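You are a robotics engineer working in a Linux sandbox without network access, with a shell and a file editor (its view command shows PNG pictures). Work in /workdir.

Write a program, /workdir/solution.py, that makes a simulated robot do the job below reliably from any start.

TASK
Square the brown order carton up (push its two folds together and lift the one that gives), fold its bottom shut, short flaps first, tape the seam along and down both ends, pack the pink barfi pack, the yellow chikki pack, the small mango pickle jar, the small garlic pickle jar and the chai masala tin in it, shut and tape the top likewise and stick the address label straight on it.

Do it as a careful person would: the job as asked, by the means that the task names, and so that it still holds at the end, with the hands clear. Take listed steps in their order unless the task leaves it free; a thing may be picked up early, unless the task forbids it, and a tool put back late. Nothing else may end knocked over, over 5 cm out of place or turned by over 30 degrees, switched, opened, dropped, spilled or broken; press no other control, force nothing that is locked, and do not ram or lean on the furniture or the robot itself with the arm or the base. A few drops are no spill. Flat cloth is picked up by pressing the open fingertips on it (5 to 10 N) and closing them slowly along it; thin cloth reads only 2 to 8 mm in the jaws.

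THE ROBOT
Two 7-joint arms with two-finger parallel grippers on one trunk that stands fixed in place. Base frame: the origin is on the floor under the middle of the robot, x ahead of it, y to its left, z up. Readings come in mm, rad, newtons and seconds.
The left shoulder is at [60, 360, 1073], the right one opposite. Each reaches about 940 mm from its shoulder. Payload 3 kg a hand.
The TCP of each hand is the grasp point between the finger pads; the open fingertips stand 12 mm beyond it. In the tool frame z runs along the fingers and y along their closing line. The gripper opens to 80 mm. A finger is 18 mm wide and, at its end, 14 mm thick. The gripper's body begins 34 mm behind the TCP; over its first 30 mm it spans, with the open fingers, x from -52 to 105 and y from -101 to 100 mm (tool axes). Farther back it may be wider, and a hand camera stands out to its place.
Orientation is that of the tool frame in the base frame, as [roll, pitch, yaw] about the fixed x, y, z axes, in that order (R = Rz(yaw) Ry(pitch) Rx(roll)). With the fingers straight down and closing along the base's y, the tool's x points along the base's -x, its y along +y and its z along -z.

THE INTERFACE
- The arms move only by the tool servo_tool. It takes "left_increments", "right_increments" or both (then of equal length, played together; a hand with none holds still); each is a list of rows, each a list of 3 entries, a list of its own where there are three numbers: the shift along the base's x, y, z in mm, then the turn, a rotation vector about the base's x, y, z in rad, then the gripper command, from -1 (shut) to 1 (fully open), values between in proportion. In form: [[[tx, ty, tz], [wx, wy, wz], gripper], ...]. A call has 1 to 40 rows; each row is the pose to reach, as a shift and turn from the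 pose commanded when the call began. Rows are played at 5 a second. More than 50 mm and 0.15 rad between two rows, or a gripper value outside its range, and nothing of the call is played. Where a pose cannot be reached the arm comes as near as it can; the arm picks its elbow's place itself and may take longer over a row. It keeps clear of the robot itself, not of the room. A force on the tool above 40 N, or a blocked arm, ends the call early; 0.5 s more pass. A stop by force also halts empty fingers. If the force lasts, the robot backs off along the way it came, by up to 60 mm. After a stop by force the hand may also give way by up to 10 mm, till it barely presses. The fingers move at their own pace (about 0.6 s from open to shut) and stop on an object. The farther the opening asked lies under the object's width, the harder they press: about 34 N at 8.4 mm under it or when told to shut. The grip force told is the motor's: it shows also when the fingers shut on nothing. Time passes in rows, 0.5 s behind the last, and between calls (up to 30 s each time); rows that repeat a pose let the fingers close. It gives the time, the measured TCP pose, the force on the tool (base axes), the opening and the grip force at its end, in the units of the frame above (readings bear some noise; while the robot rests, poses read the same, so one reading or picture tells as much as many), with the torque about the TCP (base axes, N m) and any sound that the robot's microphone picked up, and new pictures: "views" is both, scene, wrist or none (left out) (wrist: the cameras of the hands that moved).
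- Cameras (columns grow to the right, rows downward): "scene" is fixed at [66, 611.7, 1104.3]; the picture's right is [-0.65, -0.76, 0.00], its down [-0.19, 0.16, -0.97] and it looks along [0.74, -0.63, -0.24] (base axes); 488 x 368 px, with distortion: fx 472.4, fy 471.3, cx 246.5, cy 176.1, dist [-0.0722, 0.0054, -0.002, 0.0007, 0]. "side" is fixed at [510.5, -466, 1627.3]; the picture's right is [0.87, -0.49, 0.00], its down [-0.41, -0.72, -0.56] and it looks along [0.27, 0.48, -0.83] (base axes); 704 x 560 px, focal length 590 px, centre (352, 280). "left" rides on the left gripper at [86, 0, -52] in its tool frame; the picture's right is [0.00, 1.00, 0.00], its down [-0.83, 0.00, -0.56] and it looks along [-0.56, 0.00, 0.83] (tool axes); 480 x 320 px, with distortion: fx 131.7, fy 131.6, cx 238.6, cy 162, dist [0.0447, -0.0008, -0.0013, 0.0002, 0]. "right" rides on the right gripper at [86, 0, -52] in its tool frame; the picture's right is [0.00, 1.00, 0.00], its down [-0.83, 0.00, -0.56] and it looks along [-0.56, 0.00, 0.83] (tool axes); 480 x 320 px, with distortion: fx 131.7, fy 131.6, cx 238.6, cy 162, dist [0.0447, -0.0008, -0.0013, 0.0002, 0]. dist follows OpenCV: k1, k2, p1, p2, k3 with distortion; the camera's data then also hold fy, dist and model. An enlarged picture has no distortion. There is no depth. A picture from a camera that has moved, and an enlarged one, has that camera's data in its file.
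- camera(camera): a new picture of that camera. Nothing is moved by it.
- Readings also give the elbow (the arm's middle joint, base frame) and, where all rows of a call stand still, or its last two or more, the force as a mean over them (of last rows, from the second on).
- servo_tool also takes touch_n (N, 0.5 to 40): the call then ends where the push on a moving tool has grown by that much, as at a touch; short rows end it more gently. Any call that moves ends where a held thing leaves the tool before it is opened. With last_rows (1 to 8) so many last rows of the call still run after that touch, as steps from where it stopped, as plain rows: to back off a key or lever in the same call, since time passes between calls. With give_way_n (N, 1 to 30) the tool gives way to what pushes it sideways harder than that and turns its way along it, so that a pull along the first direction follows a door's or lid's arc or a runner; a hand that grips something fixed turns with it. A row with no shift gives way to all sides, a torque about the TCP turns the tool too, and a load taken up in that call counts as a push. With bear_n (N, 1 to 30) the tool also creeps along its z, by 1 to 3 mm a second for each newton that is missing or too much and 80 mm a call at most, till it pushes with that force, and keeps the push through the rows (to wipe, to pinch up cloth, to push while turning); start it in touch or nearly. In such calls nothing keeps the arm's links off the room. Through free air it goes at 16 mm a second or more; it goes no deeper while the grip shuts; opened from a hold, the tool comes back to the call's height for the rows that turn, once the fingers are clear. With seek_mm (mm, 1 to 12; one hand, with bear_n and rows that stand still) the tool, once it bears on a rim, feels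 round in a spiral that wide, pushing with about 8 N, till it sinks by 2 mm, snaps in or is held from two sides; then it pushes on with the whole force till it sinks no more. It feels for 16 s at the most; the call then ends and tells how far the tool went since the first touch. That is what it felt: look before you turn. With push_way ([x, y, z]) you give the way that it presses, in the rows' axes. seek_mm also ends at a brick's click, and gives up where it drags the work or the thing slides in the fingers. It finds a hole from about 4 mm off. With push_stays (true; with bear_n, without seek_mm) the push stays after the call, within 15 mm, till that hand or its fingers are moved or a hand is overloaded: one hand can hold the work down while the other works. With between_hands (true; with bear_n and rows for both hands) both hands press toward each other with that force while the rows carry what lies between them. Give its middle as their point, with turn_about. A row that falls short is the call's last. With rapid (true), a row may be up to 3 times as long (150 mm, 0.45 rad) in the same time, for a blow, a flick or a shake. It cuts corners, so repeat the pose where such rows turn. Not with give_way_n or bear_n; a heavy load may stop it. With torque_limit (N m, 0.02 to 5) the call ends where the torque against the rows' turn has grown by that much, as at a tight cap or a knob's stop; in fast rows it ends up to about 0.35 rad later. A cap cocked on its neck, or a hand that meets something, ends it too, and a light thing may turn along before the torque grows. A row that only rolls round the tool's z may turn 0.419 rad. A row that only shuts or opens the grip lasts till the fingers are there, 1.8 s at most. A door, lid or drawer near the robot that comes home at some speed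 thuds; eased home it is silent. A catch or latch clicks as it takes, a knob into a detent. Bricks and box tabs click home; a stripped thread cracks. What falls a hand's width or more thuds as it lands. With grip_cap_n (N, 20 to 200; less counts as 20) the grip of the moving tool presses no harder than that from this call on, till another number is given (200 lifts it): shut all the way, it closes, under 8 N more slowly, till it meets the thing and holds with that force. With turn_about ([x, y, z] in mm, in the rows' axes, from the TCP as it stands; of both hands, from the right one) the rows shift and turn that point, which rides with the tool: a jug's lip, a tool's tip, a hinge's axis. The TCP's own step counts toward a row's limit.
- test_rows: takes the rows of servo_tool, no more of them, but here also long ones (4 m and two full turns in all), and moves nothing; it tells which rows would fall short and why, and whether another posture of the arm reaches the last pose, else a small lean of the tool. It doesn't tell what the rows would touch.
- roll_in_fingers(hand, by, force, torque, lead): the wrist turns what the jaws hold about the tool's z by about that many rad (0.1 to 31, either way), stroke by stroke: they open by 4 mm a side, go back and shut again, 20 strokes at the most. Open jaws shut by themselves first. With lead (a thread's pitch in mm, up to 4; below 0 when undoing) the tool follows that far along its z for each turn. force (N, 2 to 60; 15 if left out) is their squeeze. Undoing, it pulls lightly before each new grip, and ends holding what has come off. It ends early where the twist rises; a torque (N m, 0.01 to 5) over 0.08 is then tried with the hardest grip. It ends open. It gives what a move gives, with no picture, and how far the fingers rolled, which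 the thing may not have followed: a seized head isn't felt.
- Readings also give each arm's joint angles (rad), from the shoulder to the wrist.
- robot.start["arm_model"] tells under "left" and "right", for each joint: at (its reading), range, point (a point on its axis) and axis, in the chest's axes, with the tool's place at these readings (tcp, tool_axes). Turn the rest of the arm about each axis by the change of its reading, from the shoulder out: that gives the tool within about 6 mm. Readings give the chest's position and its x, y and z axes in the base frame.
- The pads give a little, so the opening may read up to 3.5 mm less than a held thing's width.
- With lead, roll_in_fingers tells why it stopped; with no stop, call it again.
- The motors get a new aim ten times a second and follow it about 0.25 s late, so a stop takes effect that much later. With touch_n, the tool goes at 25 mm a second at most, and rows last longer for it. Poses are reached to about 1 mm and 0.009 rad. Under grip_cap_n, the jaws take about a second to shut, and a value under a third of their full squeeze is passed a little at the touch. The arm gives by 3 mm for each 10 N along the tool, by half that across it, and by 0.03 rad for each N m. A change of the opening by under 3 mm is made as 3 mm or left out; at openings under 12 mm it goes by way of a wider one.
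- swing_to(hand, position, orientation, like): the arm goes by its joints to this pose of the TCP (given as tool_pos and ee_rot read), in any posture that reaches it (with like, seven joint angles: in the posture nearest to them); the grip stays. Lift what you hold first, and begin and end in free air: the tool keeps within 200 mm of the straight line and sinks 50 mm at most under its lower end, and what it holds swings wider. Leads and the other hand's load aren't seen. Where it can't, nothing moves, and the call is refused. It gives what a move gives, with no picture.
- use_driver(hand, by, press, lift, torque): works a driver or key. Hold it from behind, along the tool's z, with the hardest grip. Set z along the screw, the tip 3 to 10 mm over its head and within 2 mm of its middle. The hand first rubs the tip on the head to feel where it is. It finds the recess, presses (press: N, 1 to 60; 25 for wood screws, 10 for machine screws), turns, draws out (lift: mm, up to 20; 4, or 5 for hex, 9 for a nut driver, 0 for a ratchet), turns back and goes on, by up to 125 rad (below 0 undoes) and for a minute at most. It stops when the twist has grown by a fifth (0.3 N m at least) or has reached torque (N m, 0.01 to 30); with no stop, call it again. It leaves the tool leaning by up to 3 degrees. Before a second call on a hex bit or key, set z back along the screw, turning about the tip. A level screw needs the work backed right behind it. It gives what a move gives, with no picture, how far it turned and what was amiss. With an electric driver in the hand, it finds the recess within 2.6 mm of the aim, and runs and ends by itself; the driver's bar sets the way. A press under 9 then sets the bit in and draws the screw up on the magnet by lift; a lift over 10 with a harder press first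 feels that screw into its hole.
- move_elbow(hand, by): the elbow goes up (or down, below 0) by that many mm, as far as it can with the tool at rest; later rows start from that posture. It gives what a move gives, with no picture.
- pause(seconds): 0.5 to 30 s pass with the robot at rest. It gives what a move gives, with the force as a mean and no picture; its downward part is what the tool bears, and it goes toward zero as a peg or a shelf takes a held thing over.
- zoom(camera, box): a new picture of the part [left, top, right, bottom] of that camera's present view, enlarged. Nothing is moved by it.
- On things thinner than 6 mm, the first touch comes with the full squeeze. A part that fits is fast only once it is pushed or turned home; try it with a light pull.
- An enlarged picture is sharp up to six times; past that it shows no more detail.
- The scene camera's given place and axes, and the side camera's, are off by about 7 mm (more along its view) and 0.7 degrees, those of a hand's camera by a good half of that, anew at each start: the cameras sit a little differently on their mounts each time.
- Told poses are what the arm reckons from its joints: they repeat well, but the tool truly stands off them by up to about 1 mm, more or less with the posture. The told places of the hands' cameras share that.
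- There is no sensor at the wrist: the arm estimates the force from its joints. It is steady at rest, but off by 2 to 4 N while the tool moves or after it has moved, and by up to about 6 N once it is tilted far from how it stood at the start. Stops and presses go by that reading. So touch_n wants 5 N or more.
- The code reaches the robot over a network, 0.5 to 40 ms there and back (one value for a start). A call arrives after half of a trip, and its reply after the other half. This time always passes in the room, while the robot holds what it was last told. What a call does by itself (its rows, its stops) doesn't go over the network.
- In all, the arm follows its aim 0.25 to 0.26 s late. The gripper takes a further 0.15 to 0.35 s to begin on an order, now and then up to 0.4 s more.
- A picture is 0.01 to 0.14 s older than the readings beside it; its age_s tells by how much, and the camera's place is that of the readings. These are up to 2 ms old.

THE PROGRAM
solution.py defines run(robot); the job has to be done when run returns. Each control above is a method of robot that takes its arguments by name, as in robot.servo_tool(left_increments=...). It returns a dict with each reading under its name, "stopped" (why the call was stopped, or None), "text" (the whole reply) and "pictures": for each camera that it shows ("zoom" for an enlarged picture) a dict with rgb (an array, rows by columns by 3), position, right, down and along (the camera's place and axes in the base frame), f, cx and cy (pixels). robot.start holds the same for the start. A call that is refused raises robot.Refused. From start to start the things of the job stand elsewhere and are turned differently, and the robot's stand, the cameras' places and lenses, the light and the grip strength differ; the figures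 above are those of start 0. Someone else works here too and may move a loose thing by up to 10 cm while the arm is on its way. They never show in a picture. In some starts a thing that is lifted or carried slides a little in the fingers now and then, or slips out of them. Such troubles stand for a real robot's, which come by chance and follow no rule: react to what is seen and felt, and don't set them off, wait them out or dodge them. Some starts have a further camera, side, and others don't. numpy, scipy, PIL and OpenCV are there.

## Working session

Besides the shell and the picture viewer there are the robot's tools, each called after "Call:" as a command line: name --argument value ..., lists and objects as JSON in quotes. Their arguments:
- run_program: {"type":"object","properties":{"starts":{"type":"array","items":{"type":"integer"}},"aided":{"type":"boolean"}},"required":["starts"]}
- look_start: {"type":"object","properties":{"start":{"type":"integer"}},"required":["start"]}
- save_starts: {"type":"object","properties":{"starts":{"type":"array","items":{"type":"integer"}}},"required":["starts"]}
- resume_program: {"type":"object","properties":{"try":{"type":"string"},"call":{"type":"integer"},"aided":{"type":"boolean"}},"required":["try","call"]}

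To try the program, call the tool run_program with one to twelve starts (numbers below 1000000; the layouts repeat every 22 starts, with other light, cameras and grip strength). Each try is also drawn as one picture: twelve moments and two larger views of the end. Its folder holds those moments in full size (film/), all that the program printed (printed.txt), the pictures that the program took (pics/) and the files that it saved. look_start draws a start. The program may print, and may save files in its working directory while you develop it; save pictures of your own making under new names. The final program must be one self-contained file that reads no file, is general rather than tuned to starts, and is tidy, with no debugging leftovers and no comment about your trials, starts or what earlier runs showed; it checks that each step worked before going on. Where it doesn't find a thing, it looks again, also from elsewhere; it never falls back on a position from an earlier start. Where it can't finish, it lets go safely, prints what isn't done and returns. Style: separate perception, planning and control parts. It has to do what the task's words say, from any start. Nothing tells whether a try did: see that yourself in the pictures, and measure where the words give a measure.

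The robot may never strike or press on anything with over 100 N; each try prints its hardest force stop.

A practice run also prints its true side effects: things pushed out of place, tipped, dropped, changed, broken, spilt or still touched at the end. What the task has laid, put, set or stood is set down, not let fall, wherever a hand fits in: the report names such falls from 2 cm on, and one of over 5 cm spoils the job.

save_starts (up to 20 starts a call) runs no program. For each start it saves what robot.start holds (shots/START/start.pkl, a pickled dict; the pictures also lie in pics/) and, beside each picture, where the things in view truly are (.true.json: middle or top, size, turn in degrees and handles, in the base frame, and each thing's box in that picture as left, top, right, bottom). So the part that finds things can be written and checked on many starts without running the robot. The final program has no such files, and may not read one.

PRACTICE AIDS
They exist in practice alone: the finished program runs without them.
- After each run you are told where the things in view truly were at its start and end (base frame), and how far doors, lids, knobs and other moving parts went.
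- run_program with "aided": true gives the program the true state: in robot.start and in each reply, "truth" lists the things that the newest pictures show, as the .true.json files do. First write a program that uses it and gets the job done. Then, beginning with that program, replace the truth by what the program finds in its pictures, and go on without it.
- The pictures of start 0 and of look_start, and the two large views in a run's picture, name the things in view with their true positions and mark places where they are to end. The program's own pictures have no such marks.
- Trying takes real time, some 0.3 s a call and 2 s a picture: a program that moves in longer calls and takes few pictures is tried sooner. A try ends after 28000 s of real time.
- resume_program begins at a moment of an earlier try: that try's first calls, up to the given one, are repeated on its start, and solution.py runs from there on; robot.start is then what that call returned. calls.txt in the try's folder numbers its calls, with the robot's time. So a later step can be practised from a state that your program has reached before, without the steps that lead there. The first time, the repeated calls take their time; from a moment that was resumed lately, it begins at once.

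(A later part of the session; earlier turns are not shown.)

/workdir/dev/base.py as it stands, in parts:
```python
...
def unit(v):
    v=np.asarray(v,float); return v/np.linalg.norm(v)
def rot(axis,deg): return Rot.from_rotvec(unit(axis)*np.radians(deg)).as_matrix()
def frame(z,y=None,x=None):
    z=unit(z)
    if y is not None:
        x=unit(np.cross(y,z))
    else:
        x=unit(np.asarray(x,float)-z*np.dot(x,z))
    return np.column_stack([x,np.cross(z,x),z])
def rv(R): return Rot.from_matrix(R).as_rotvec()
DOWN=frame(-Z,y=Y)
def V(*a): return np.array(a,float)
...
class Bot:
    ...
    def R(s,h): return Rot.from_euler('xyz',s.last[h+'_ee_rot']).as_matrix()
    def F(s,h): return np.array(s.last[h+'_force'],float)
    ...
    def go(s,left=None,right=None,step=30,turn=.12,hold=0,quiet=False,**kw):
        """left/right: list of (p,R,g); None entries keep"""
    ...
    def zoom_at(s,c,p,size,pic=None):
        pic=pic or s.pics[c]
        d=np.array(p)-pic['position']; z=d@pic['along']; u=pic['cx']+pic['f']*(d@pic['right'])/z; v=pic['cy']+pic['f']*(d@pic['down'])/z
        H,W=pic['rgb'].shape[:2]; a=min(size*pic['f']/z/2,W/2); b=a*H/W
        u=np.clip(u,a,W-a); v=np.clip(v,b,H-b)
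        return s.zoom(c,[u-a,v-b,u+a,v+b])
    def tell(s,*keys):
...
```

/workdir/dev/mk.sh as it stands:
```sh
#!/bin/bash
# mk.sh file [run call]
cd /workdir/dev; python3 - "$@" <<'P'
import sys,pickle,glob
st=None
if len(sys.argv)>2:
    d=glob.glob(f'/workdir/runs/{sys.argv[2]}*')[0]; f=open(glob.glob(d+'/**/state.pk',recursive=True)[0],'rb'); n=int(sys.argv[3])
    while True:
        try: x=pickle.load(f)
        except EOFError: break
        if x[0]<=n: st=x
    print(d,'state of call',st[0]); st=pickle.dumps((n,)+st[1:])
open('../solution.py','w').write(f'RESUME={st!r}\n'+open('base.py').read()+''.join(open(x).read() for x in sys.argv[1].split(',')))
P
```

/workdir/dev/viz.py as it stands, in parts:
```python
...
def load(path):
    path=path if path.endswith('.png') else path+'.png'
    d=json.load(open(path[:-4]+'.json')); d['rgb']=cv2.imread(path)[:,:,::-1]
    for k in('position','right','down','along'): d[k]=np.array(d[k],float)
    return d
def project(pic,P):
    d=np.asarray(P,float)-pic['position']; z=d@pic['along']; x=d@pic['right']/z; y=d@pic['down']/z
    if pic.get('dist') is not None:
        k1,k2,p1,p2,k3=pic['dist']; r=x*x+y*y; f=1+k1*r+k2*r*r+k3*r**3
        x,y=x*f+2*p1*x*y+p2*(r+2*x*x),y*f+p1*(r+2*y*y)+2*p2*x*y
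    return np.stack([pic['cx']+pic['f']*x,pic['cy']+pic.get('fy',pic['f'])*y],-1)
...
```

View /tmp/a.png

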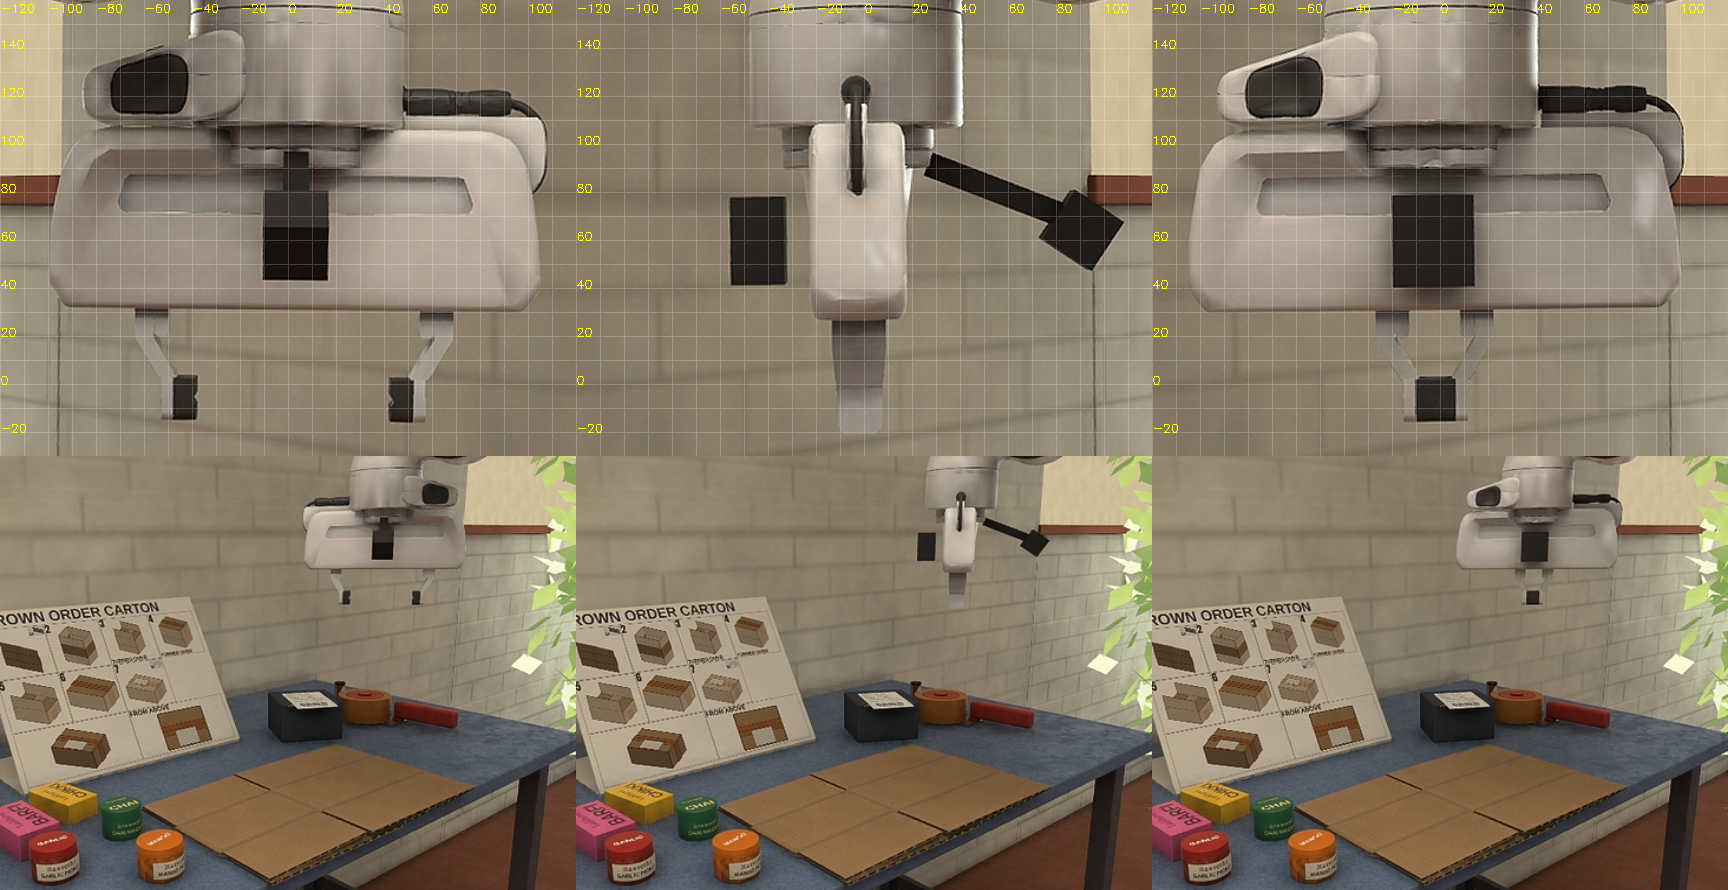

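```bash
cd /workdir/dev; cat > e3.py <<'E'
def run(robot):
    b=Bot(robot)
    C=rot(Z,-1); O=V(667,40,740)
    P=lambda x,y,z: O+C@V(x,y,z)
    RL=C@rot(Z,-90)@DOWN; RR=C@rot(Z,90)@DOWN
    def look(*k): b.zoom_at('scene',P(0,-100,90),600); T=b.tell('right wall',*k); print('     ',T['brown order carton right wall']['pivot'],b.F('left'),b.F('right'))
    def st(th):
        t=np.radians(th); I=lambda xs,ys: np.interp(th,xs,ys)
        sh=I([2,35,80],[0,0,-70]); pre=I([2,12,45,90],[14,13,2.5,3]); tl=I([25,50],[0,8])
        corner=V(0,sh-120-170*np.cos(t)-3.5*np.sin(t),3.5+170*np.sin(t)+I([2,30,62,86],[4.5,1,1,-30]))
        Rl=rot(X,-tl)@rot(Z,-90)@DOWN
        tip=Rl@V(-9,0,12); z=2+18*np.sin(np.radians(tl))-tip[2]; blk=Rl@V(-52,0,-44)
        y=max(120+I([2,45],[-1.5,2.5])-tip[1],120+3.5/np.sin(t)-(z+blk[2]-3.5)/np.tan(t)-blk[1])
        return (P(0,sh+y-pre,z),C@Rl),(P(*(corner+V(0,-9+pre-I([62,86],[0,1.5]),0))),RR)
    for ths in((5,10,15,20,30,40,50,55,60,65,70,75),(80,83,86,90)):
        S=[st(t) for t in ths]
        b.go(left=[s[0] for s in S],right=[s[1] for s in S],step=6,hold=2); look()
    for k in range(5):
        if b.F('right')[2]>15: break
        b.go(right=(b.cmd['right'][0]-V(0,0,3),),step=3,hold=2)
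    look()
    l0=b.cmd['left'][0]
    b.go(left=[(l0+V(0,15,8),),(l0+V(0,30,80),),(l0+V(-100,60,120),)],step=15,hold=2,quiet=True); look()
E
./mk.sh e3.py 008 6
```

```text
/workdir/runs/008_start0 state of call 6
```

Call:
resume_program --try "008_start0" --call 6 --aided true

```text
start 0: the program ran to its end; ended at 32 s after 11 calls; force stops 0; side effects: order carton right is still touched; order carton back is still touched; picture: runs/015_start0/film.png
truly, at the start (base frame, mm): brown order carton middle [666.0, 41.0, 742.0], turned -91.0 degrees; pink barfi pack middle [820.0, 323.0, 758.0], turned 4.0 degrees; brown order carton inside top [622.0, 42.0, 828.0], turned -91.0 degrees; yellow chikki pack middle [874.0, 240.0, 755.0], turned 12.0 degrees; small mango pickle jar middle [638.0, 236.0, 761.0], turned -77.0 degrees; small garlic pickle jar middle [715.0, 328.0, 761.0], turned -95.0 degrees; chai masala tin middle [759.0, 214.0, 761.0], turned -94.0 degrees; address label middle [885.0, -272.0, 815.0], turned -120.0 degrees; brown order carton back bottom flap middle [569.0, -127.0, 752.0], turned to 0.0 degrees (shut 90.0, open 0.0); brown order carton right bottom flap middle [572.0, -162.0, 745.0], turned to -0.0 degrees (shut 90.0, open 0.0); brown order carton back wall middle [663.0, -129.0, 752.0], turned to 178.0 degrees (shut 90.0, open 0.0); brown order carton front bottom flap middle [573.0, 43.0, 742.0], turned to 0.0 degrees (shut 90.0, open 0.0); brown order carton right wall middle [662.0, -164.0, 745.0], turned to 2.0 degrees (shut 90.0, open 0.0); brown order carton left bottom flap middle [577.0, 78.0, 749.0], turned to 0.0 degrees (shut 90.0, open 0.0); brown order carton left wall middle [667.0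, 76.0, 749.0], turned to 2.0 degrees (shut 90.0, open 0.0); brown order carton back top flap middle [757.0, -131.0, 752.0], turned to 0.0 degrees (shut 90.0, open 0.0)
truly, at the end (base frame, mm): brown order carton middle [667.0, -32.0, 742.0], turned -91.0 degrees; pink barfi pack middle [820.0, 323.0, 758.0], turned 4.0 degrees; brown order carton inside top [623.0, -31.0, 828.0], turned -91.0 degrees; yellow chikki pack middle [874.0, 240.0, 755.0], turned 12.0 degrees; small mango pickle jar middle [638.0, 236.0, 761.0], turned -77.0 degrees; small garlic pickle jar middle [715.0, 328.0, 761.0], turned -95.0 degrees; chai masala tin middle [759.0, 214.0, 761.0], turned -94.0 degrees; address label middle [885.0, -272.0, 815.0], turned -120.0 degrees; brown order carton right wall middle [666.0, -150.0, 829.0], turned to 92.7 degrees (shut 90.0, open 0.0); brown order carton right bottom flap middle [576.0, -148.0, 828.0], turned to -0.0 degrees (shut 90.0, open 0.0); brown order carton right top flap middle [756.0, -151.0, 828.0], turned to -0.0 degrees (shut 90.0, open 0.0); brown order carton left bottom flap middle [579.0, 95.0, 829.0], turned to 0.0 degrees (shut 90.0, open 0.0); brown order carton back wall middle [667.0, -24.0, 915.0], turned to 87.3 degrees (shut 90.0, open 0.0); brown order carton left wall middle [669.0, 94.0, 829.0], turned to 92.7 degrees (shut 90.0, open 0.0); brown order carton back bottom flap middle [573.0, -22.0, 915.0], turned to 0.0 degrees (shut 90.0, open 0.0); brown order carton back top flap middle [761.0, -25.0, 915.0], turned to 0.0 degrees (shut 90.0, open 0.0)
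truly, parts that move: brown order carton back bottom flap turns from 90 (shut) to 0 (open) degrees: 0 at the start, 0 to 0 on the way, 0 at the end; brown order carton right bottom flap turns from 90 (shut) to 0 (open) degrees: -0 at the start, -0 to -0 on the way, -0 at the end; brown order carton back wall turns from 90 (shut) to 0 (open) degrees: 178 at the start, 87.3 to 178 on the way, 87.3 at the end; brown order carton front bottom flap turns from 90 (shut) to 0 (open) degrees: 0 at the start, 0 to 0 on the way, 0 at the end; brown order carton right wall turns from 90 (shut) to 0 (open) degrees: 2 at the start, 2 to 92.7 on the way, 92.7 at the end; brown order carton left bottom flap turns from 90 (shut) to 0 (open) degrees: 0 at the start, 0 to 0 on the way, 0 at the end; brown order carton left wall turns from 90 (shut) to 0 (open) degrees: 2 at the start, 2 to 92.7 on the way, 92.7 at the end; brown order carton back top flap turns from 90 (shut) to 0 (open) degrees: 0 at the start, 0 to 0 on the way, 0 at the end
#7 t=21 l [670.3 134.3 756.8] e[1.8 7.1 1.7] a1.7 F[-2.1 16.3  0.2] w48.1 r [ 664.1 -203.7  896.6] e[ 1.2 -7.2  4.7] a0.2 F[  0.7 -16.6   8. ] w48.1  
   T: right wall=65.0
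      [665.0, -121.0, 743.0] [-2.1 16.3  0.2] [  0.7 -16.6   8. ]
#9 t=24 l [669.4 136.6 756.5] e[0.7 0.7 1.4] a0.6 F[ 0.3  4.2 -1. ] w48.1 r [ 663.7 -161.9  883.2] e[ 0.2 -0.9 -0.3] a0.4 F[ 0.2 -3.1 -2.8] w48.1  
   T: right wall=91.5
      [665.0, -153.0, 744.0] [ 0.3  4.2 -1. ] [ 0.2 -3.1 -2.8]
#11 t=25 r [ 663.7 -161.9  882.6] e[ 0.2 -0.9  2.1] a0.5 F[ 1.  -2.9  0.6] w48.1  
#12 t=26 r [ 663.8 -160.9  882.3] e[0.3 0.1 4.8] a0.6 F[-0.8 -2.9  6.3] w48.1  
#13 t=27 r [ 664.  -160.9  882.2] e[0.5 0.1 7.7] a0.7 F[-3.1 -2.8 12. ] w48.1  
#14 t=28 r [ 664.6 -160.1  881.9] e[ 1.1  0.9 10.4] a1.0 F[-4.  -2.7 16.9] w48.1  
   T: right wall=92.4
      [665.0, -153.0, 743.0] [ 0.5  4.6 -2.5] [-4.  -2.7 16.9]
   T: right wall=92.7
      [666.0, -152.0, 743.0] [ 0.4  0.7 -5. ] [-1.4 -1.4 10.7]
```

```bash
cd /workdir; python3 dev/mont.py - 4 400
```

```text
/workdir/runs/015_start0 4
```

View /tmp/a.png

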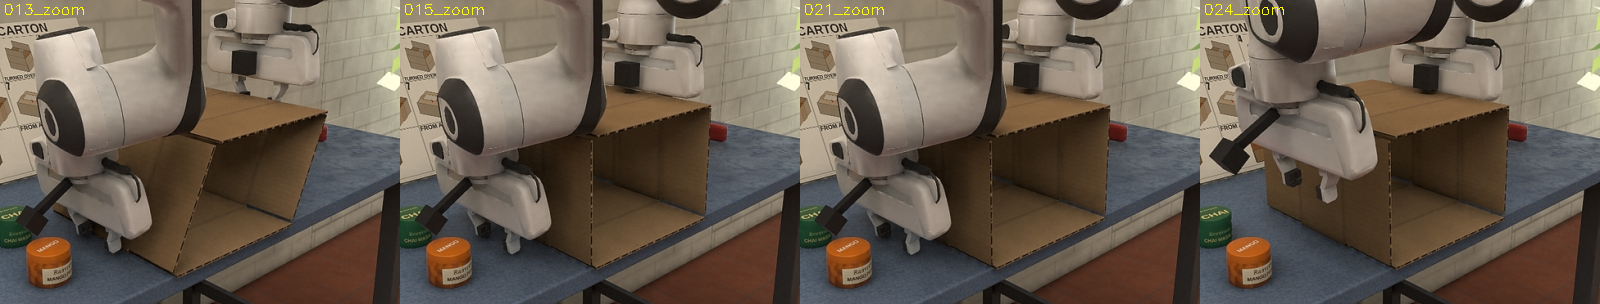

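```bash
cd /workdir/dev; cat > e5.py <<'E'
def run(robot):
    b=Bot(robot)
    C=rot(Z,-1); O=V(667,-32,740)
    P=lambda x,y,z: O+C@V(x,y,z)
    def look(*k): b.zoom_at('scene',P(-50,0,90),500); T=b.tell('right wall','left bottom','right bottom','back bottom','front bottom'); print('     ',b.F('left'),b.F('right'))
    b.go(right=(b.cmd['right'][0]+V(0,-8,0),),step=2,hold=2)
    def H(a,pitch=10): return rot(Z,a)@rot(Y,pitch)@frame(X,x=Z)
    def tip(p,R): return (p-R@V(0,0,12),R,-1)
    def fl(a,r=65,off=12,z=62):
        a=np.radians(a); return P(-47-r*np.cos(a)-off*np.sin(a),122-r*np.sin(a)+off*np.cos(a),z)
    b.go(left=[(V(480,250,950),None,-1),tip(P(-200,200,130),H(-40,30)),tip(fl(-15),H(-40))],hold=2); look()
    b.go(left=[tip(fl(a),H(-40+a/3)) for a in (0,15,30,45)],step=8,hold=2); look()
    b.go(left=[tip(fl(a),H(-40+a/3)) for a in (30,15,0,-15)],step=8,hold=2,quiet=True); look()
    b.go(left=[tip(fl(a,off=12-a/10),H(-40+a/3,10-a/12)) for a in (0,15,30,45,60,75,90)],step=8,hold=2); look()
    b.go(left=tip(fl(90)+V(-120,0,0),H(-10)),step=15,hold=2,quiet=True); look()
E
./mk.sh e5.py 015 16
```

```text
/workdir/runs/015_start0 state of call 16
```

Call:
resume_program --try "015_start0" --call 16 --aided true

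```text
start 0: the program ran to its end; ended at 51 s after 11 calls; force stops 0; side effects: order carton right is still touched; order carton back is still touched; picture: runs/016_start0/film.png
truly, at the start (base frame, mm): brown order carton middle [666.0, 41.0, 742.0], turned -91.0 degrees; pink barfi pack middle [820.0, 323.0, 758.0], turned 4.0 degrees; brown order carton inside top [622.0, 42.0, 828.0], turned -91.0 degrees; yellow chikki pack middle [874.0, 240.0, 755.0], turned 12.0 degrees; small mango pickle jar middle [638.0, 236.0, 761.0], turned -77.0 degrees; small garlic pickle jar middle [715.0, 328.0, 761.0], turned -95.0 degrees; chai masala tin middle [759.0, 214.0, 761.0], turned -94.0 degrees; address label middle [885.0, -272.0, 815.0], turned -120.0 degrees; brown order carton back bottom flap middle [569.0, -127.0, 752.0], turned to 0.0 degrees (shut 90.0, open 0.0); brown order carton right bottom flap middle [572.0, -162.0, 745.0], turned to -0.0 degrees (shut 90.0, open 0.0); brown order carton back wall middle [663.0, -129.0, 752.0], turned to 178.0 degrees (shut 90.0, open 0.0); brown order carton front bottom flap middle [573.0, 43.0, 742.0], turned to 0.0 degrees (shut 90.0, open 0.0); brown order carton right wall middle [662.0, -164.0, 745.0], turned to 2.0 degrees (shut 90.0, open 0.0); brown order carton left bottom flap middle [577.0, 78.0, 749.0], turned to 0.0 degrees (shut 90.0, open 0.0); brown order carton left wall middle [667.0, 76.0, 749.0], turned to 2.0 degrees (shut 90.0, open 0.0); brown order carton back top flap middle [757.0, -131.0, 752.0], turned to 0.0 degrees (shut 90.0, open 0.0)
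truly, at the end (base frame, mm): brown order carton middle [667.0, -32.0, 742.0], turned -91.0 degrees; pink barfi pack middle [820.0, 323.0, 758.0], turned 4.0 degrees; brown order carton inside top [623.0, -31.0, 828.0], turned -91.0 degrees; yellow chikki pack middle [874.0, 240.0, 755.0], turned 12.0 degrees; small mango pickle jar middle [638.0, 236.0, 761.0], turned -77.0 degrees; small garlic pickle jar middle [715.0, 328.0, 761.0], turned -95.0 degrees; chai masala tin middle [759.0, 214.0, 761.0], turned -94.0 degrees; address label middle [885.0, -272.0, 815.0], turned -120.0 degrees; brown order carton right wall middle [666.0, -153.0, 829.0], turned to 90.0 degrees (shut 90.0, open 0.0); brown order carton right bottom flap middle [576.0, -152.0, 828.0], turned to -0.0 degrees (shut 90.0, open 0.0); brown order carton right top flap middle [756.0, -154.0, 828.0], turned to -0.0 degrees (shut 90.0, open 0.0); brown order carton back wall middle [667.0, -31.0, 915.0], turned to 90.0 degrees (shut 90.0, open 0.0); brown order carton back bottom flap middle [573.0, -30.0, 915.0], turned to 0.0 degrees (shut 90.0, open 0.0); brown order carton back top flap middle [761.0, -33.0, 915.0], turned to 0.0 degrees (shut 90.0, open 0.0); brown order carton front bottom flap middle [573.0, -30.0, 742.0], turned to 0.1 degrees (shut 90.0, open 0.0); brown order carton front top flap middle [761.0, -33.0, 742.0], turned to 0.2 degrees (shut 90.0, open 0.0)
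truly, parts that move: brown order carton back bottom flap turns from 90 (shut) to 0 (open) degrees: 0 at the start, 0 to 0 on the way, 0 at the end; brown order carton right bottom flap turns from 90 (shut) to 0 (open) degrees: -0 at the start, -0 to -0 on the way, -0 at the end; brown order carton back wall turns from 90 (shut) to 0 (open) degrees: 178 at the start, 87.3 to 178 on the way, 90 at the end; brown order carton front bottom flap turns from 90 (shut) to 0 (open) degrees: 0 at the start, 0 to 0.1 on the way, 0.1 at the end; brown order carton right wall turns from 90 (shut) to 0 (open) degrees: 2 at the start, 2 to 92.7 on the way, 90 at the end; brown order carton left bottom flap turns from 90 (shut) to 0 (open) degrees: 0 at the start, 0 to 0 on the way, 0 at the end; brown order carton left wall turns from 90 (shut) to 0 (open) degrees: 2 at the start, 2 to 92.7 on the way, 90 at the end; brown order carton back top flap turns from 90 (shut) to 0 (open) degrees: 0 at the start, 0 to 0 on the way, 0 at the end
#17 t=34 r [ 664.6 -167.2  879. ] e[1.1 1.8 7.5] a0.9 F[-0.9 -0.9  8.8] w48.1  
#18 t=41 l [481.  168.8 863. ] e[-72.9  41.   58.9] a16.8 F[-1.  -0.2 -6.6] w0.0  left hand out of reach, approached as far as the arm can: row 28 (row 28: joint 2, 5 at its end (1 is at the shoulder); short by 26.0 mm and 0.087 rad)
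   T: right wall=90.1; right bottom flap=-0.0; left bottom flap=0.0; back bottom flap=0.0
      [-1.  -0.2 -6.6] [-1.4 -2.4  9. ]
#20 t=43 l [476.5 153.9 865.1] e[-79.8  94.6  61. ] a23.5 F[ 0.4  0.9 -6.5] w0.0  left hand out of reach, approached as far as the arm can: row 4 (row 4: joint 2, 5 at its end (1 is at the shoulder); short by 7.0 mm and 0.035 rad)
   T: right wall=90.0; right bottom flap=-0.0; left bottom flap=0.0; back bottom flap=0.0
      [ 0.4  0.9 -6.5] [-1.3 -2.1  9.2]
   T: right wall=90.0; right bottom flap=-0.0; back bottom flap=0.0; left bottom flap=0.0; front bottom flap=0.1
      [ 1.2  1.3 -5. ] [-1.2 -2.2  9.2]
#24 t=49 l [474.9 162.2 865.7] e[-131.3  134.3   63.2] a40.6 F[ 0.   1.9 -5.4] w0.0  left hand out of reach, approached as far as the arm can: row 11 (row 11: joint 2, 5 at its end (1 is at the shoulder); short by 7.0 mm and 0.035 rad)
   T: right wall=90.0; right bottom flap=-0.0; left bottom flap=0.0; back bottom flap=0.0
      [ 0.   1.9 -5.4] [-1.2 -2.4  9.3]
   T: right wall=90.0; right bottom flap=-0.0; back bottom flap=0.0; front bottom flap=0.1
      [-0.9  0.3 -4. ] [-0.5 -2.7  8.5]
```

```bash
cd /workdir; python3 dev/mont.py - 5 340
```

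```text
/workdir/runs/016_start0 5
```

View /tmp/a.png

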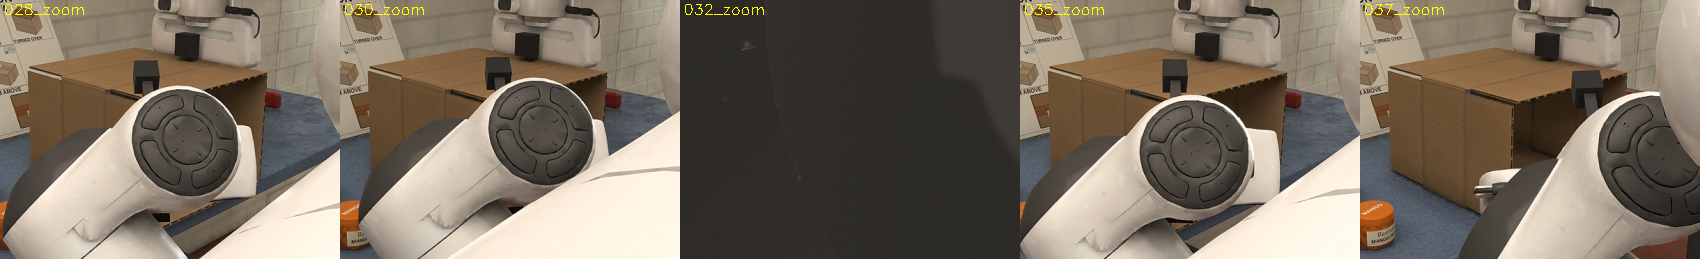

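```bash
cd /workdir/dev; cat > kin.py <<'E'
RESUME=None
exec(open('/workdir/dev/base.py').read())
_S=pickle.load(open('/workdir/shots/0/start.pkl','rb'))
def _rod(a,t):
    K=np.array([[0,-a[2],a[1]],[a[2],0,-a[0]],[-a[1],a[0],0]]); return np.eye(3)+np.sin(t)*K+(1-np.cos(t))*K@K
class Arm:
    def __init__(s,h):
        m=_S['arm_model'][h]; s.h=h; c=V(0,0,1073)
        s.at=np.array(m['at']); s.lim=np.array(m['range']); s.pt=np.array(m['point'])+c; s.ax=np.array([unit(a) for a in m['axis']])
        s.tcp=np.array(m['tcp'])+c; s.R0=np.array(m['tool_axes']).T; u,_,v=np.linalg.svd(s.R0); s.R0=u@v
    def fk(s,q):
        R=np.eye(3); t=np.zeros(3); P=[];A=[]
        for i in range(7):
            p=R@s.pt[i]+t; a=R@s.ax[i]; P.append(p); A.append(a)
            M=_rod(a,q[i]-s.at[i]); R=M@R; t=M@(t-p)+p
        return R@s.tcp+t,R@s.R0,np.array(P),np.array(A)
    def ik(s,p,R,q,n=40,pull=0.):
        q=np.array(q,float); mid=s.lim.mean(1); half=(s.lim[:,1]-s.lim[:,0])/2
        for it in range(n):
            t,M,P,A=s.fk(q); e=np.r_[(p-t)/300,rv(R@M.T)]
            if np.linalg.norm(e)<1e-4 and (it>0 or not pull): break
            J=np.vstack([np.cross(A,t-P).T/300,A.T]); x=(q-mid)/half
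            w=1/(1+(np.abs(x)>.8)*30*(np.abs(x)-.8)**1*5); Jw=J*w
            G=Jw.T@np.linalg.inv(Jw@J.T+1e-4*np.eye(6)); d=G@e
            if pull and it<n-6: d+=(np.eye(7)-np.linalg.pinv(J)@J)@(-pull*x**5)
            d*=min(1,.3/np.abs(d).max()); q=np.clip(q+d,s.lim[:,0],s.lim[:,1])
        t,M,_,_=s.fk(q); return q,np.linalg.norm(np.r_[p-t,300*rv(R@M.T)])
    def margin(s,q): return np.minimum(q-s.lim[:,0],s.lim[:,1]-q)
    def sols(s,p,R,n=30,seed=0):
        rg=np.random.default_rng(seed); o=[]
        for k in range(n):
            q,e=s.ik(p,R,s.at if k==0 else rg.uniform(s.lim[:,0],s.lim[:,1])*V(.5,.7,.6,1,1,1,1),60)
            if e<1: o.append(q)
        return o
    def spheres(s,q,w=0):
        t,M,P,A=s.fk(q); S=[]
        def seg(a,b,r,n):
            for k in np.linspace(0,1,n): S.append((*(a+(b-a)*k),r))
        sg=-1 if s.h=='left' else 1; W=P[4]; f=unit(A[4]*np.sign(A[4]@(W-P[3]))); c=sg*A[5]
        seg(P[0],P[2],65,5); seg(P[3]-A[3]*50,P[3]+A[3]*50,62,3); seg(W-f*384,W-f*240,60,3)
        seg(W-f*220+c*45,W-f*130+c*80,42,3); seg(W-f*100+c*82,W+c*78,42,4); seg(W+c*40,W-c*5,48,2)
        z=M[:,2]; seg(W,t-z*210,46,3); seg(t-z*250,t-z*150,45,4)
        return np.array(S),hand_pts(w)@M.T+t
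def _box(x,y,h,d=12):
    g=[np.linspace(a,b,max(2,int(np.ceil((b-a)/d))+1)) for a,b in(x,y,h)]
    G=np.array(np.meshgrid(*g,indexing='ij')).reshape(3,-1).T
    k=np.zeros(len(G),bool)
    for i,(a,b) in enumerate((x,y,h)): k|=(G[:,i]==a)|(G[:,i]==b)
    return G[k]*V(1,1,-1)
_H=np.vstack([_box((-19,19),(-100,100),(34,108)),_box((-52,-29),(-17,17),(44,80)),[(x,y,-h) for x,h in((100,51),(113,70),(93,84),(80,64),(60,78),(40,88)) for y in(-12,12)],_box((-20,20),(-88,-40),(112,150),20),_box((-6,6),(44,103),(108,126),20),
   [(44*np.cos(a),44*np.sin(a),-h) for a in np.arange(16)*np.pi/8 for h in(110,130,150)]])
def finger_pts(w):
    return np.array([(x,s*(w/2+y),-h) for s in(-1,1) for x in(-9,9) for y,h in((0,-12),(14,-12),(0,6),(14,6),(20,15),(26,25),(26,34))],float)
def hand_pts(w): return np.vstack([finger_pts(w),_H])
ARM={h:Arm(h) for h in('left','right')}
def boxdist(pts,c,R,half):
    d=np.abs((pts[:,:3]-c)@R)-half
    o=np.linalg.norm(np.maximum(d,0),axis=1)+np.minimum(d.max(1),0)
    return o-(pts[:,3] if pts.shape[1]>3 else 0)
TABLE=(V(950,0,690),np.eye(3),V(402,700,50))
def track(h,q,way,step=25,turn=.12,pull=.02):
    a=ARM[h]; p0,R0,_,_=a.fk(q); Q=[]; worst=0
    for p,R in way:
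        d=rv(R@R0.T); m=max(1,int(np.ceil(max(np.linalg.norm(p-p0)/step,np.linalg.norm(d)/turn))))
        for k in range(1,m+1):
            q,e=a.ik(p0+(p-p0)*k/m,Rot.from_rotvec(d*k/m).as_matrix()@R0,q,15,pull); worst=max(worst,e); Q.append(q)
        p0,R0=p,R
    return np.array(Q),worst
E
cat > t1.py <<'E'
from kin import *
np.set_printoptions(precision=2)
a=ARM['left']
for yaw in(-90,-60,-45,-30,0):
  for pitch in (10,25,40):
    o=[]
    for cam in(1,-1):
        R=rot(Z,yaw)@rot(Y,pitch)@frame(X,x=cam*Z); p=V(610,40,830)
        R0=rot(Z,0)@DOWN
        way=[(V(520,200,1000),rot(Z,(yaw+180 if cam>0 else yaw))@DOWN if cam<0 else rot(Z,yaw+180)@DOWN),(p,R)]
        Q,e=track('left',a.at,way)
        o.append(f"cam{cam} e{e:.0f} m{a.margin(Q[-1]).min():.2f} {Q[-1]}")
    print(yaw,pitch,*o)
E
python3 t1.py; python3 - <<'E'
import sys; sys.path.insert(0,'/workdir/dev')
from kin import *
from viz import *
import pickle
r=R('014'); o=pickle.load(open(r+'../o.pk','rb'))
ims=[]
for s in (0,1,9):
  S=pickle.load(open(f'/workdir/shots/{s}/start.pkl','rb')); pic=S['pictures']['side']; im=pic['rgb'][:,:,::-1].copy()
  for h in ARM:
    sp,hp=ARM[h].spheres(np.array(S[h+'_joint angles']),80)
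    for c in sp:
        z=(c[:3]-pic['position'])@pic['along']
        if z>100: cv2.circle(im,tuple(project(pic,c[:3]).astype(int).tolist()),int(c[3]*pic['f']/z),(0,255,0),1)
  ims.append(cv2.resize(im,(560,445)))
cv2.imwrite('/tmp/a.png',np.hstack(ims))
E
```

```text
-90 10 cam1 e0 m0.88 [-0.21  0.85  0.52  1.91  1.45  1.01  0.48] cam-1 e0 m0.95 [ 0.01  0.78  0.27  1.91  1.59  1.16 -2.67]
-90 25 cam1 e0 m0.94 [-0.25  0.79  0.64  1.96  1.28  0.7   0.64] cam-1 e0 m1.04 [ 0.04  0.69  0.31  1.94  1.47  0.89 -2.54]
-90 40 cam1 e0 m0.93 [-0.32  0.79  0.79  2.01  0.88  0.41  1.01] cam-1 e0 m1.07 [ 0.07  0.64  0.36  1.97  1.24  0.64 -2.31]
-60 10 cam1 e2 m0.00 [-0.8   1.73  1.08  2.17 -0.66 -0.44  1.91] cam-1 e0 m0.54 [ 0.11  0.66  0.26  2.13  2.32  1.02 -2.98]
-60 25 cam1 e0 m0.37 [-2.08 -0.69  2.49  2.14  2.41  1.02  0.63] cam-1 e0 m0.61 [ 0.08  0.61  0.36  2.07  2.26  0.64 -2.88]
-60 40 cam1 e0 m0.32 [-2.08 -0.65  2.55  2.07  2.14  0.71  0.84] cam-1 e0 m0.78 [-0.04  0.67  0.6   1.96  2.07  0.21 -2.74]
-45 10 cam1 e3 m0.00 [-2.17 -0.68  2.65  2.22  2.86  1.17  0.38] cam-1 e0 m0.12 [ 0.36  0.61  0.08  2.2   2.74  1.06 -3.05]
-45 25 cam1 e0 m0.14 [-2.01 -0.67  2.51  2.15  2.73  0.83  0.57] cam-1 e0 m0.16 [ 0.58  0.55 -0.09  2.12  2.7   0.71 -2.88]
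-45 40 cam1 e0 m0.37 [-1.96 -0.68  2.49  2.05  2.42  0.54  0.87] cam-1 e6 m0.00 [-0.23  0.9   0.77  2.24  0.1  -0.58 -0.81]
-30 10 cam1 e89 m0.00 [-2.38 -0.6   2.86  2.23  2.86  1.07  0.12] cam-1 e280 m0.00 [-0.63  1.73  1.15  2.28 -0.28 -0.58 -1.52]
-30 25 cam1 e48 m0.00 [-1.28 -1.49  1.95  2.14  2.86  0.75  1.5 ] cam-1 e194 m0.00 [ 0.53  0.81 -0.    2.29  0.   -0.58  0.  ]
-30 40 cam1 e18 m0.23 [-1.29 -1.49  1.89  2.13  2.56  0.79  1.84] cam-1 e42 m0.00 [ 0.54  0.71 -0.01  2.25  0.   -0.58  0.01]
0 10 cam1 e0 m0.49 [ 0.68  0.63  0.01  2.14 -2.37  1.13 -0.26] cam-1 e50 m0.00 [-0.47  1.25  1.06  2.23 -2.86  1.57  2.08]
0 25 cam1 e0 m0.59 [ 0.73  0.57 -0.1   2.09 -2.27  0.74 -0.36] cam-1 e0 m0.00 [-0.53  1.22  1.15  2.21 -2.7   1.37  2.08]
0 40 cam1 e0 m0.82 [ 0.86  0.59 -0.34  2.   -2.04  0.33 -0.54] cam-1 e0 m0.00 [-0.42  0.95  1.04  2.12 -2.28  1.02  2.08]
```

View /tmp/a.png

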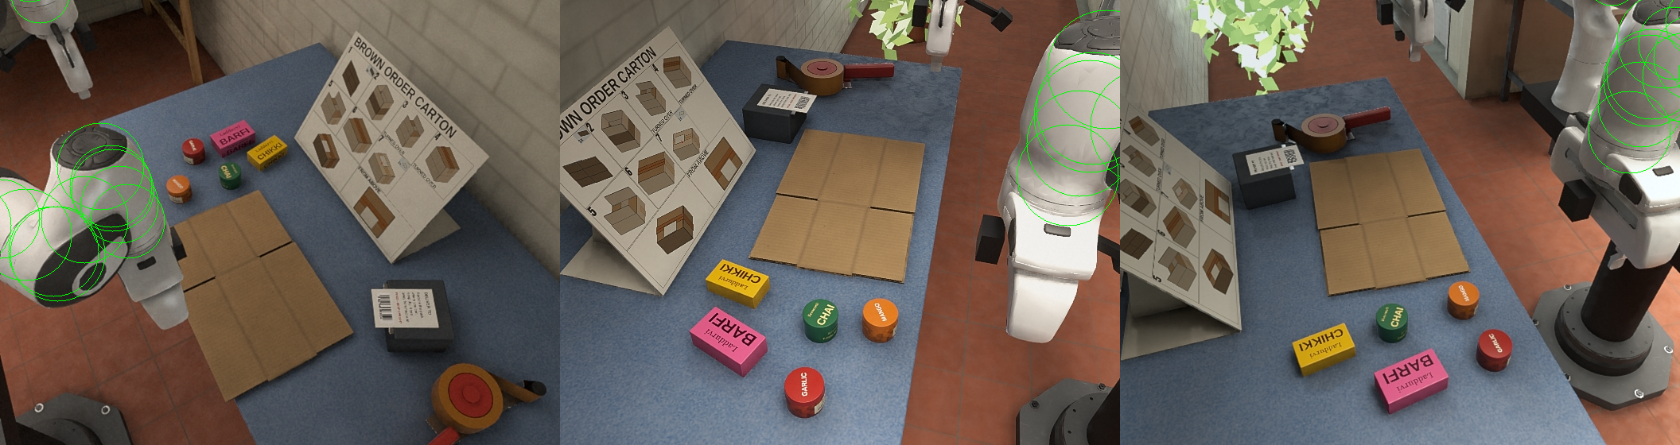

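```bash
cd /workdir/dev; sed -i 's/seg(t-z\*250,t-z\*150,45,4)/seg(t-z*265,t-z*150,45,4)/' kin.py; cat > e5.py <<'E'
def run(robot):
    b=Bot(robot)
    C=rot(Z,-1); O=V(667,-32,740)
    P=lambda x,y,z: O+C@V(x,y,z)
    def look(*k): b.zoom_at('side',P(-50,0,90),500); T=b.tell('right wall','left bottom'); print('     ',b.F('left'),b.F('right'))
    b.go(right=(b.cmd['right'][0]+V(0,-8,0),),step=2,hold=2,quiet=True)
    H=C@frame(-Y,x=-X)
    def fl(a,r=40):
        a=np.radians(a); return (P(-47-r*np.cos(a)-3.5*np.sin(a)-9,120-r*np.sin(a)+3.5*np.cos(a)+12,143),H,-1)
    b.go(left=[(V(560,220,1000),DOWN,-1),(P(-96,170,200),H),fl(-15)],hold=2); look()
    b.go(left=[fl(a) for a in (0,15,30,45)],step=8,hold=2); look()
    b.go(left=[fl(a) for a in (30,15,0,-15)],step=8,hold=2,quiet=True); look()
    b.go(left=[fl(a) for a in (0,15,30,45,60,75,90)],step=8,hold=2); look()
    b.go(left=[(fl(90)[0]+V(-50,10,0),),(fl(90)[0]+V(-60,80,0),)],step=10,hold=2,quiet=True); look()
E
./mk.sh e5.py 015 16
```

```text
/workdir/runs/015_start0 state of call 16
```

Call:
resume_program --try "015_start0" --call 16 --aided true

```text
start 0: the program ran to its end; ended at 53 s after 11 calls; force stops 0; side effects: order carton right is still touched; order carton back is still touched; picture: runs/017_start0/film.png
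truly, at the start (base frame, mm): brown order carton middle [666.0, 41.0, 742.0], turned -91.0 degrees; pink barfi pack middle [820.0, 323.0, 758.0], turned 4.0 degrees; brown order carton inside top [622.0, 42.0, 828.0], turned -91.0 degrees; yellow chikki pack middle [874.0, 240.0, 755.0], turned 12.0 degrees; small mango pickle jar middle [638.0, 236.0, 761.0], turned -77.0 degrees; small garlic pickle jar middle [715.0, 328.0, 761.0], turned -95.0 degrees; chai masala tin middle [759.0, 214.0, 761.0], turned -94.0 degrees; address label middle [885.0, -272.0, 815.0], turned -120.0 degrees; brown order carton back bottom flap middle [569.0, -127.0, 752.0], turned to 0.0 degrees (shut 90.0, open 0.0); brown order carton right bottom flap middle [572.0, -162.0, 745.0], turned to -0.0 degrees (shut 90.0, open 0.0); brown order carton back wall middle [663.0, -129.0, 752.0], turned to 178.0 degrees (shut 90.0, open 0.0); brown order carton front bottom flap middle [573.0, 43.0, 742.0], turned to 0.0 degrees (shut 90.0, open 0.0); brown order carton right wall middle [662.0, -164.0, 745.0], turned to 2.0 degrees (shut 90.0, open 0.0); brown order carton left bottom flap middle [577.0, 78.0, 749.0], turned to 0.0 degrees (shut 90.0, open 0.0); brown order carton left wall middle [667.0, 76.0, 749.0], turned to 2.0 degrees (shut 90.0, open 0.0); brown order carton back top flap middle [757.0, -131.0, 752.0], turned to 0.0 degrees (shut 90.0, open 0.0)
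truly, at the end (base frame, mm): brown order carton middle [682.0, -24.0, 742.0], turned -96.0 degrees; pink barfi pack middle [820.0, 323.0, 758.0], turned 4.0 degrees; brown order carton inside top [637.0, -20.0, 828.0], turned -96.0 degrees; yellow chikki pack middle [874.0, 240.0, 755.0], turned 12.0 degrees; small mango pickle jar middle [638.0, 236.0, 761.0], turned -77.0 degrees; small garlic pickle jar middle [715.0, 328.0, 761.0], turned -95.0 degrees; chai masala tin middle [759.0, 214.0, 761.0], turned -94.0 degrees; address label middle [885.0, -272.0, 815.0], turned -120.0 degrees; brown order carton right wall middle [669.0, -148.0, 829.0], turned to 88.3 degrees (shut 90.0, open 0.0); brown order carton left bottom flap middle [608.0, 82.0, 828.0], turned to 29.6 degrees (shut 90.0, open 0.0); brown order carton right bottom flap middle [579.0, -138.0, 828.0], turned to 0.0 degrees (shut 90.0, open 0.0); brown order carton right top flap middle [758.0, -157.0, 828.0], turned to -0.0 degrees (shut 90.0, open 0.0); brown order carton back wall middle [681.0, -29.0, 915.0], turned to 91.7 degrees (shut 90.0, open 0.0); brown order carton left wall middle [694.0, 94.0, 829.0], turned to 88.3 degrees (shut 90.0, open 0.0); brown order carton back bottom flap middle [588.0, -19.0, 915.0], turned to 0.0 degrees (shut 90.0, open 0.0); brown order carton back top flap middle [775.0, -39.0, 915.0], turned to -0.1 degrees (shut 90.0, open 0.0)
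truly, parts that move: brown order carton back bottom flap turns from 90 (shut) to 0 (open) degrees: 0 at the start, 0 to 0 on the way, 0 at the end; brown order carton right bottom flap turns from 90 (shut) to 0 (open) degrees: -0 at the start, -0 to -0 on the way, 0 at the end; brown order carton back wall turns from 90 (shut) to 0 (open) degrees: 178 at the start, 87.3 to 178 on the way, 91.7 at the end; brown order carton front bottom flap turns from 90 (shut) to 0 (open) degrees: 0 at the start, 0 to 0.1 on the way, 0.1 at the end; brown order carton right wall turns from 90 (shut) to 0 (open) degrees: 2 at the start, 2 to 92.7 on the way, 88.3 at the end; brown order carton left bottom flap turns from 90 (shut) to 0 (open) degrees: 0 at the start, 0 to 61.4 on the way, 29.6 at the end; brown order carton left wall turns from 90 (shut) to 0 (open) degrees: 2 at the start, 2 to 92.7 on the way, 88.3 at the end; brown order carton back top flap turns from 90 (shut) to 0 (open) degrees: 0 at the start, -0.1 to 0 on the way, -0.1 at the end
#18 t=41 l [575.7 115.2 882.8] e[-0.1 -0.1 -0.2] a0.2 F[ 3.1  1.  -5.3] w0.0  
   T: right wall=89.8; left bottom flap=0.0
      [ 3.1  1.  -5.3] [-1.  -1.5 10.3]
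#20 t=43 l [581.7  78.7 882.7] e[-0.4  3.  -0.3] a0.2 F[ 1.2  6.3 -5.3] w0.0  
   T: right wall=88.8; left bottom flap=36.4
      [ 1.2  6.3 -5.3] [-0.1 -7.5  9.9]
   T: right wall=89.8; left bottom flap=15.5
      [ 3.2  0.1 -6.4] [ 0.8 -1.9  9.1]
#24 t=50 l [608.7  62.5 883. ] e[-0.4  1.5  0. ] a0.1 F[-0.2  3.8 -5.6] w0.0  
   T: right wall=87.9; left bottom flap=61.4
      [-0.2  3.8 -5.6] [ 3.9 -5.4  6.9]
   T: right wall=88.3; left bottom flap=29.6
      [ 2.2 -0.9 -5.8] [ 3.1 -2.6  6.9]
```

```bash
cd /workdir; python3 dev/mont.py - 5 340
```

```text
/workdir/runs/017_start0 5
```

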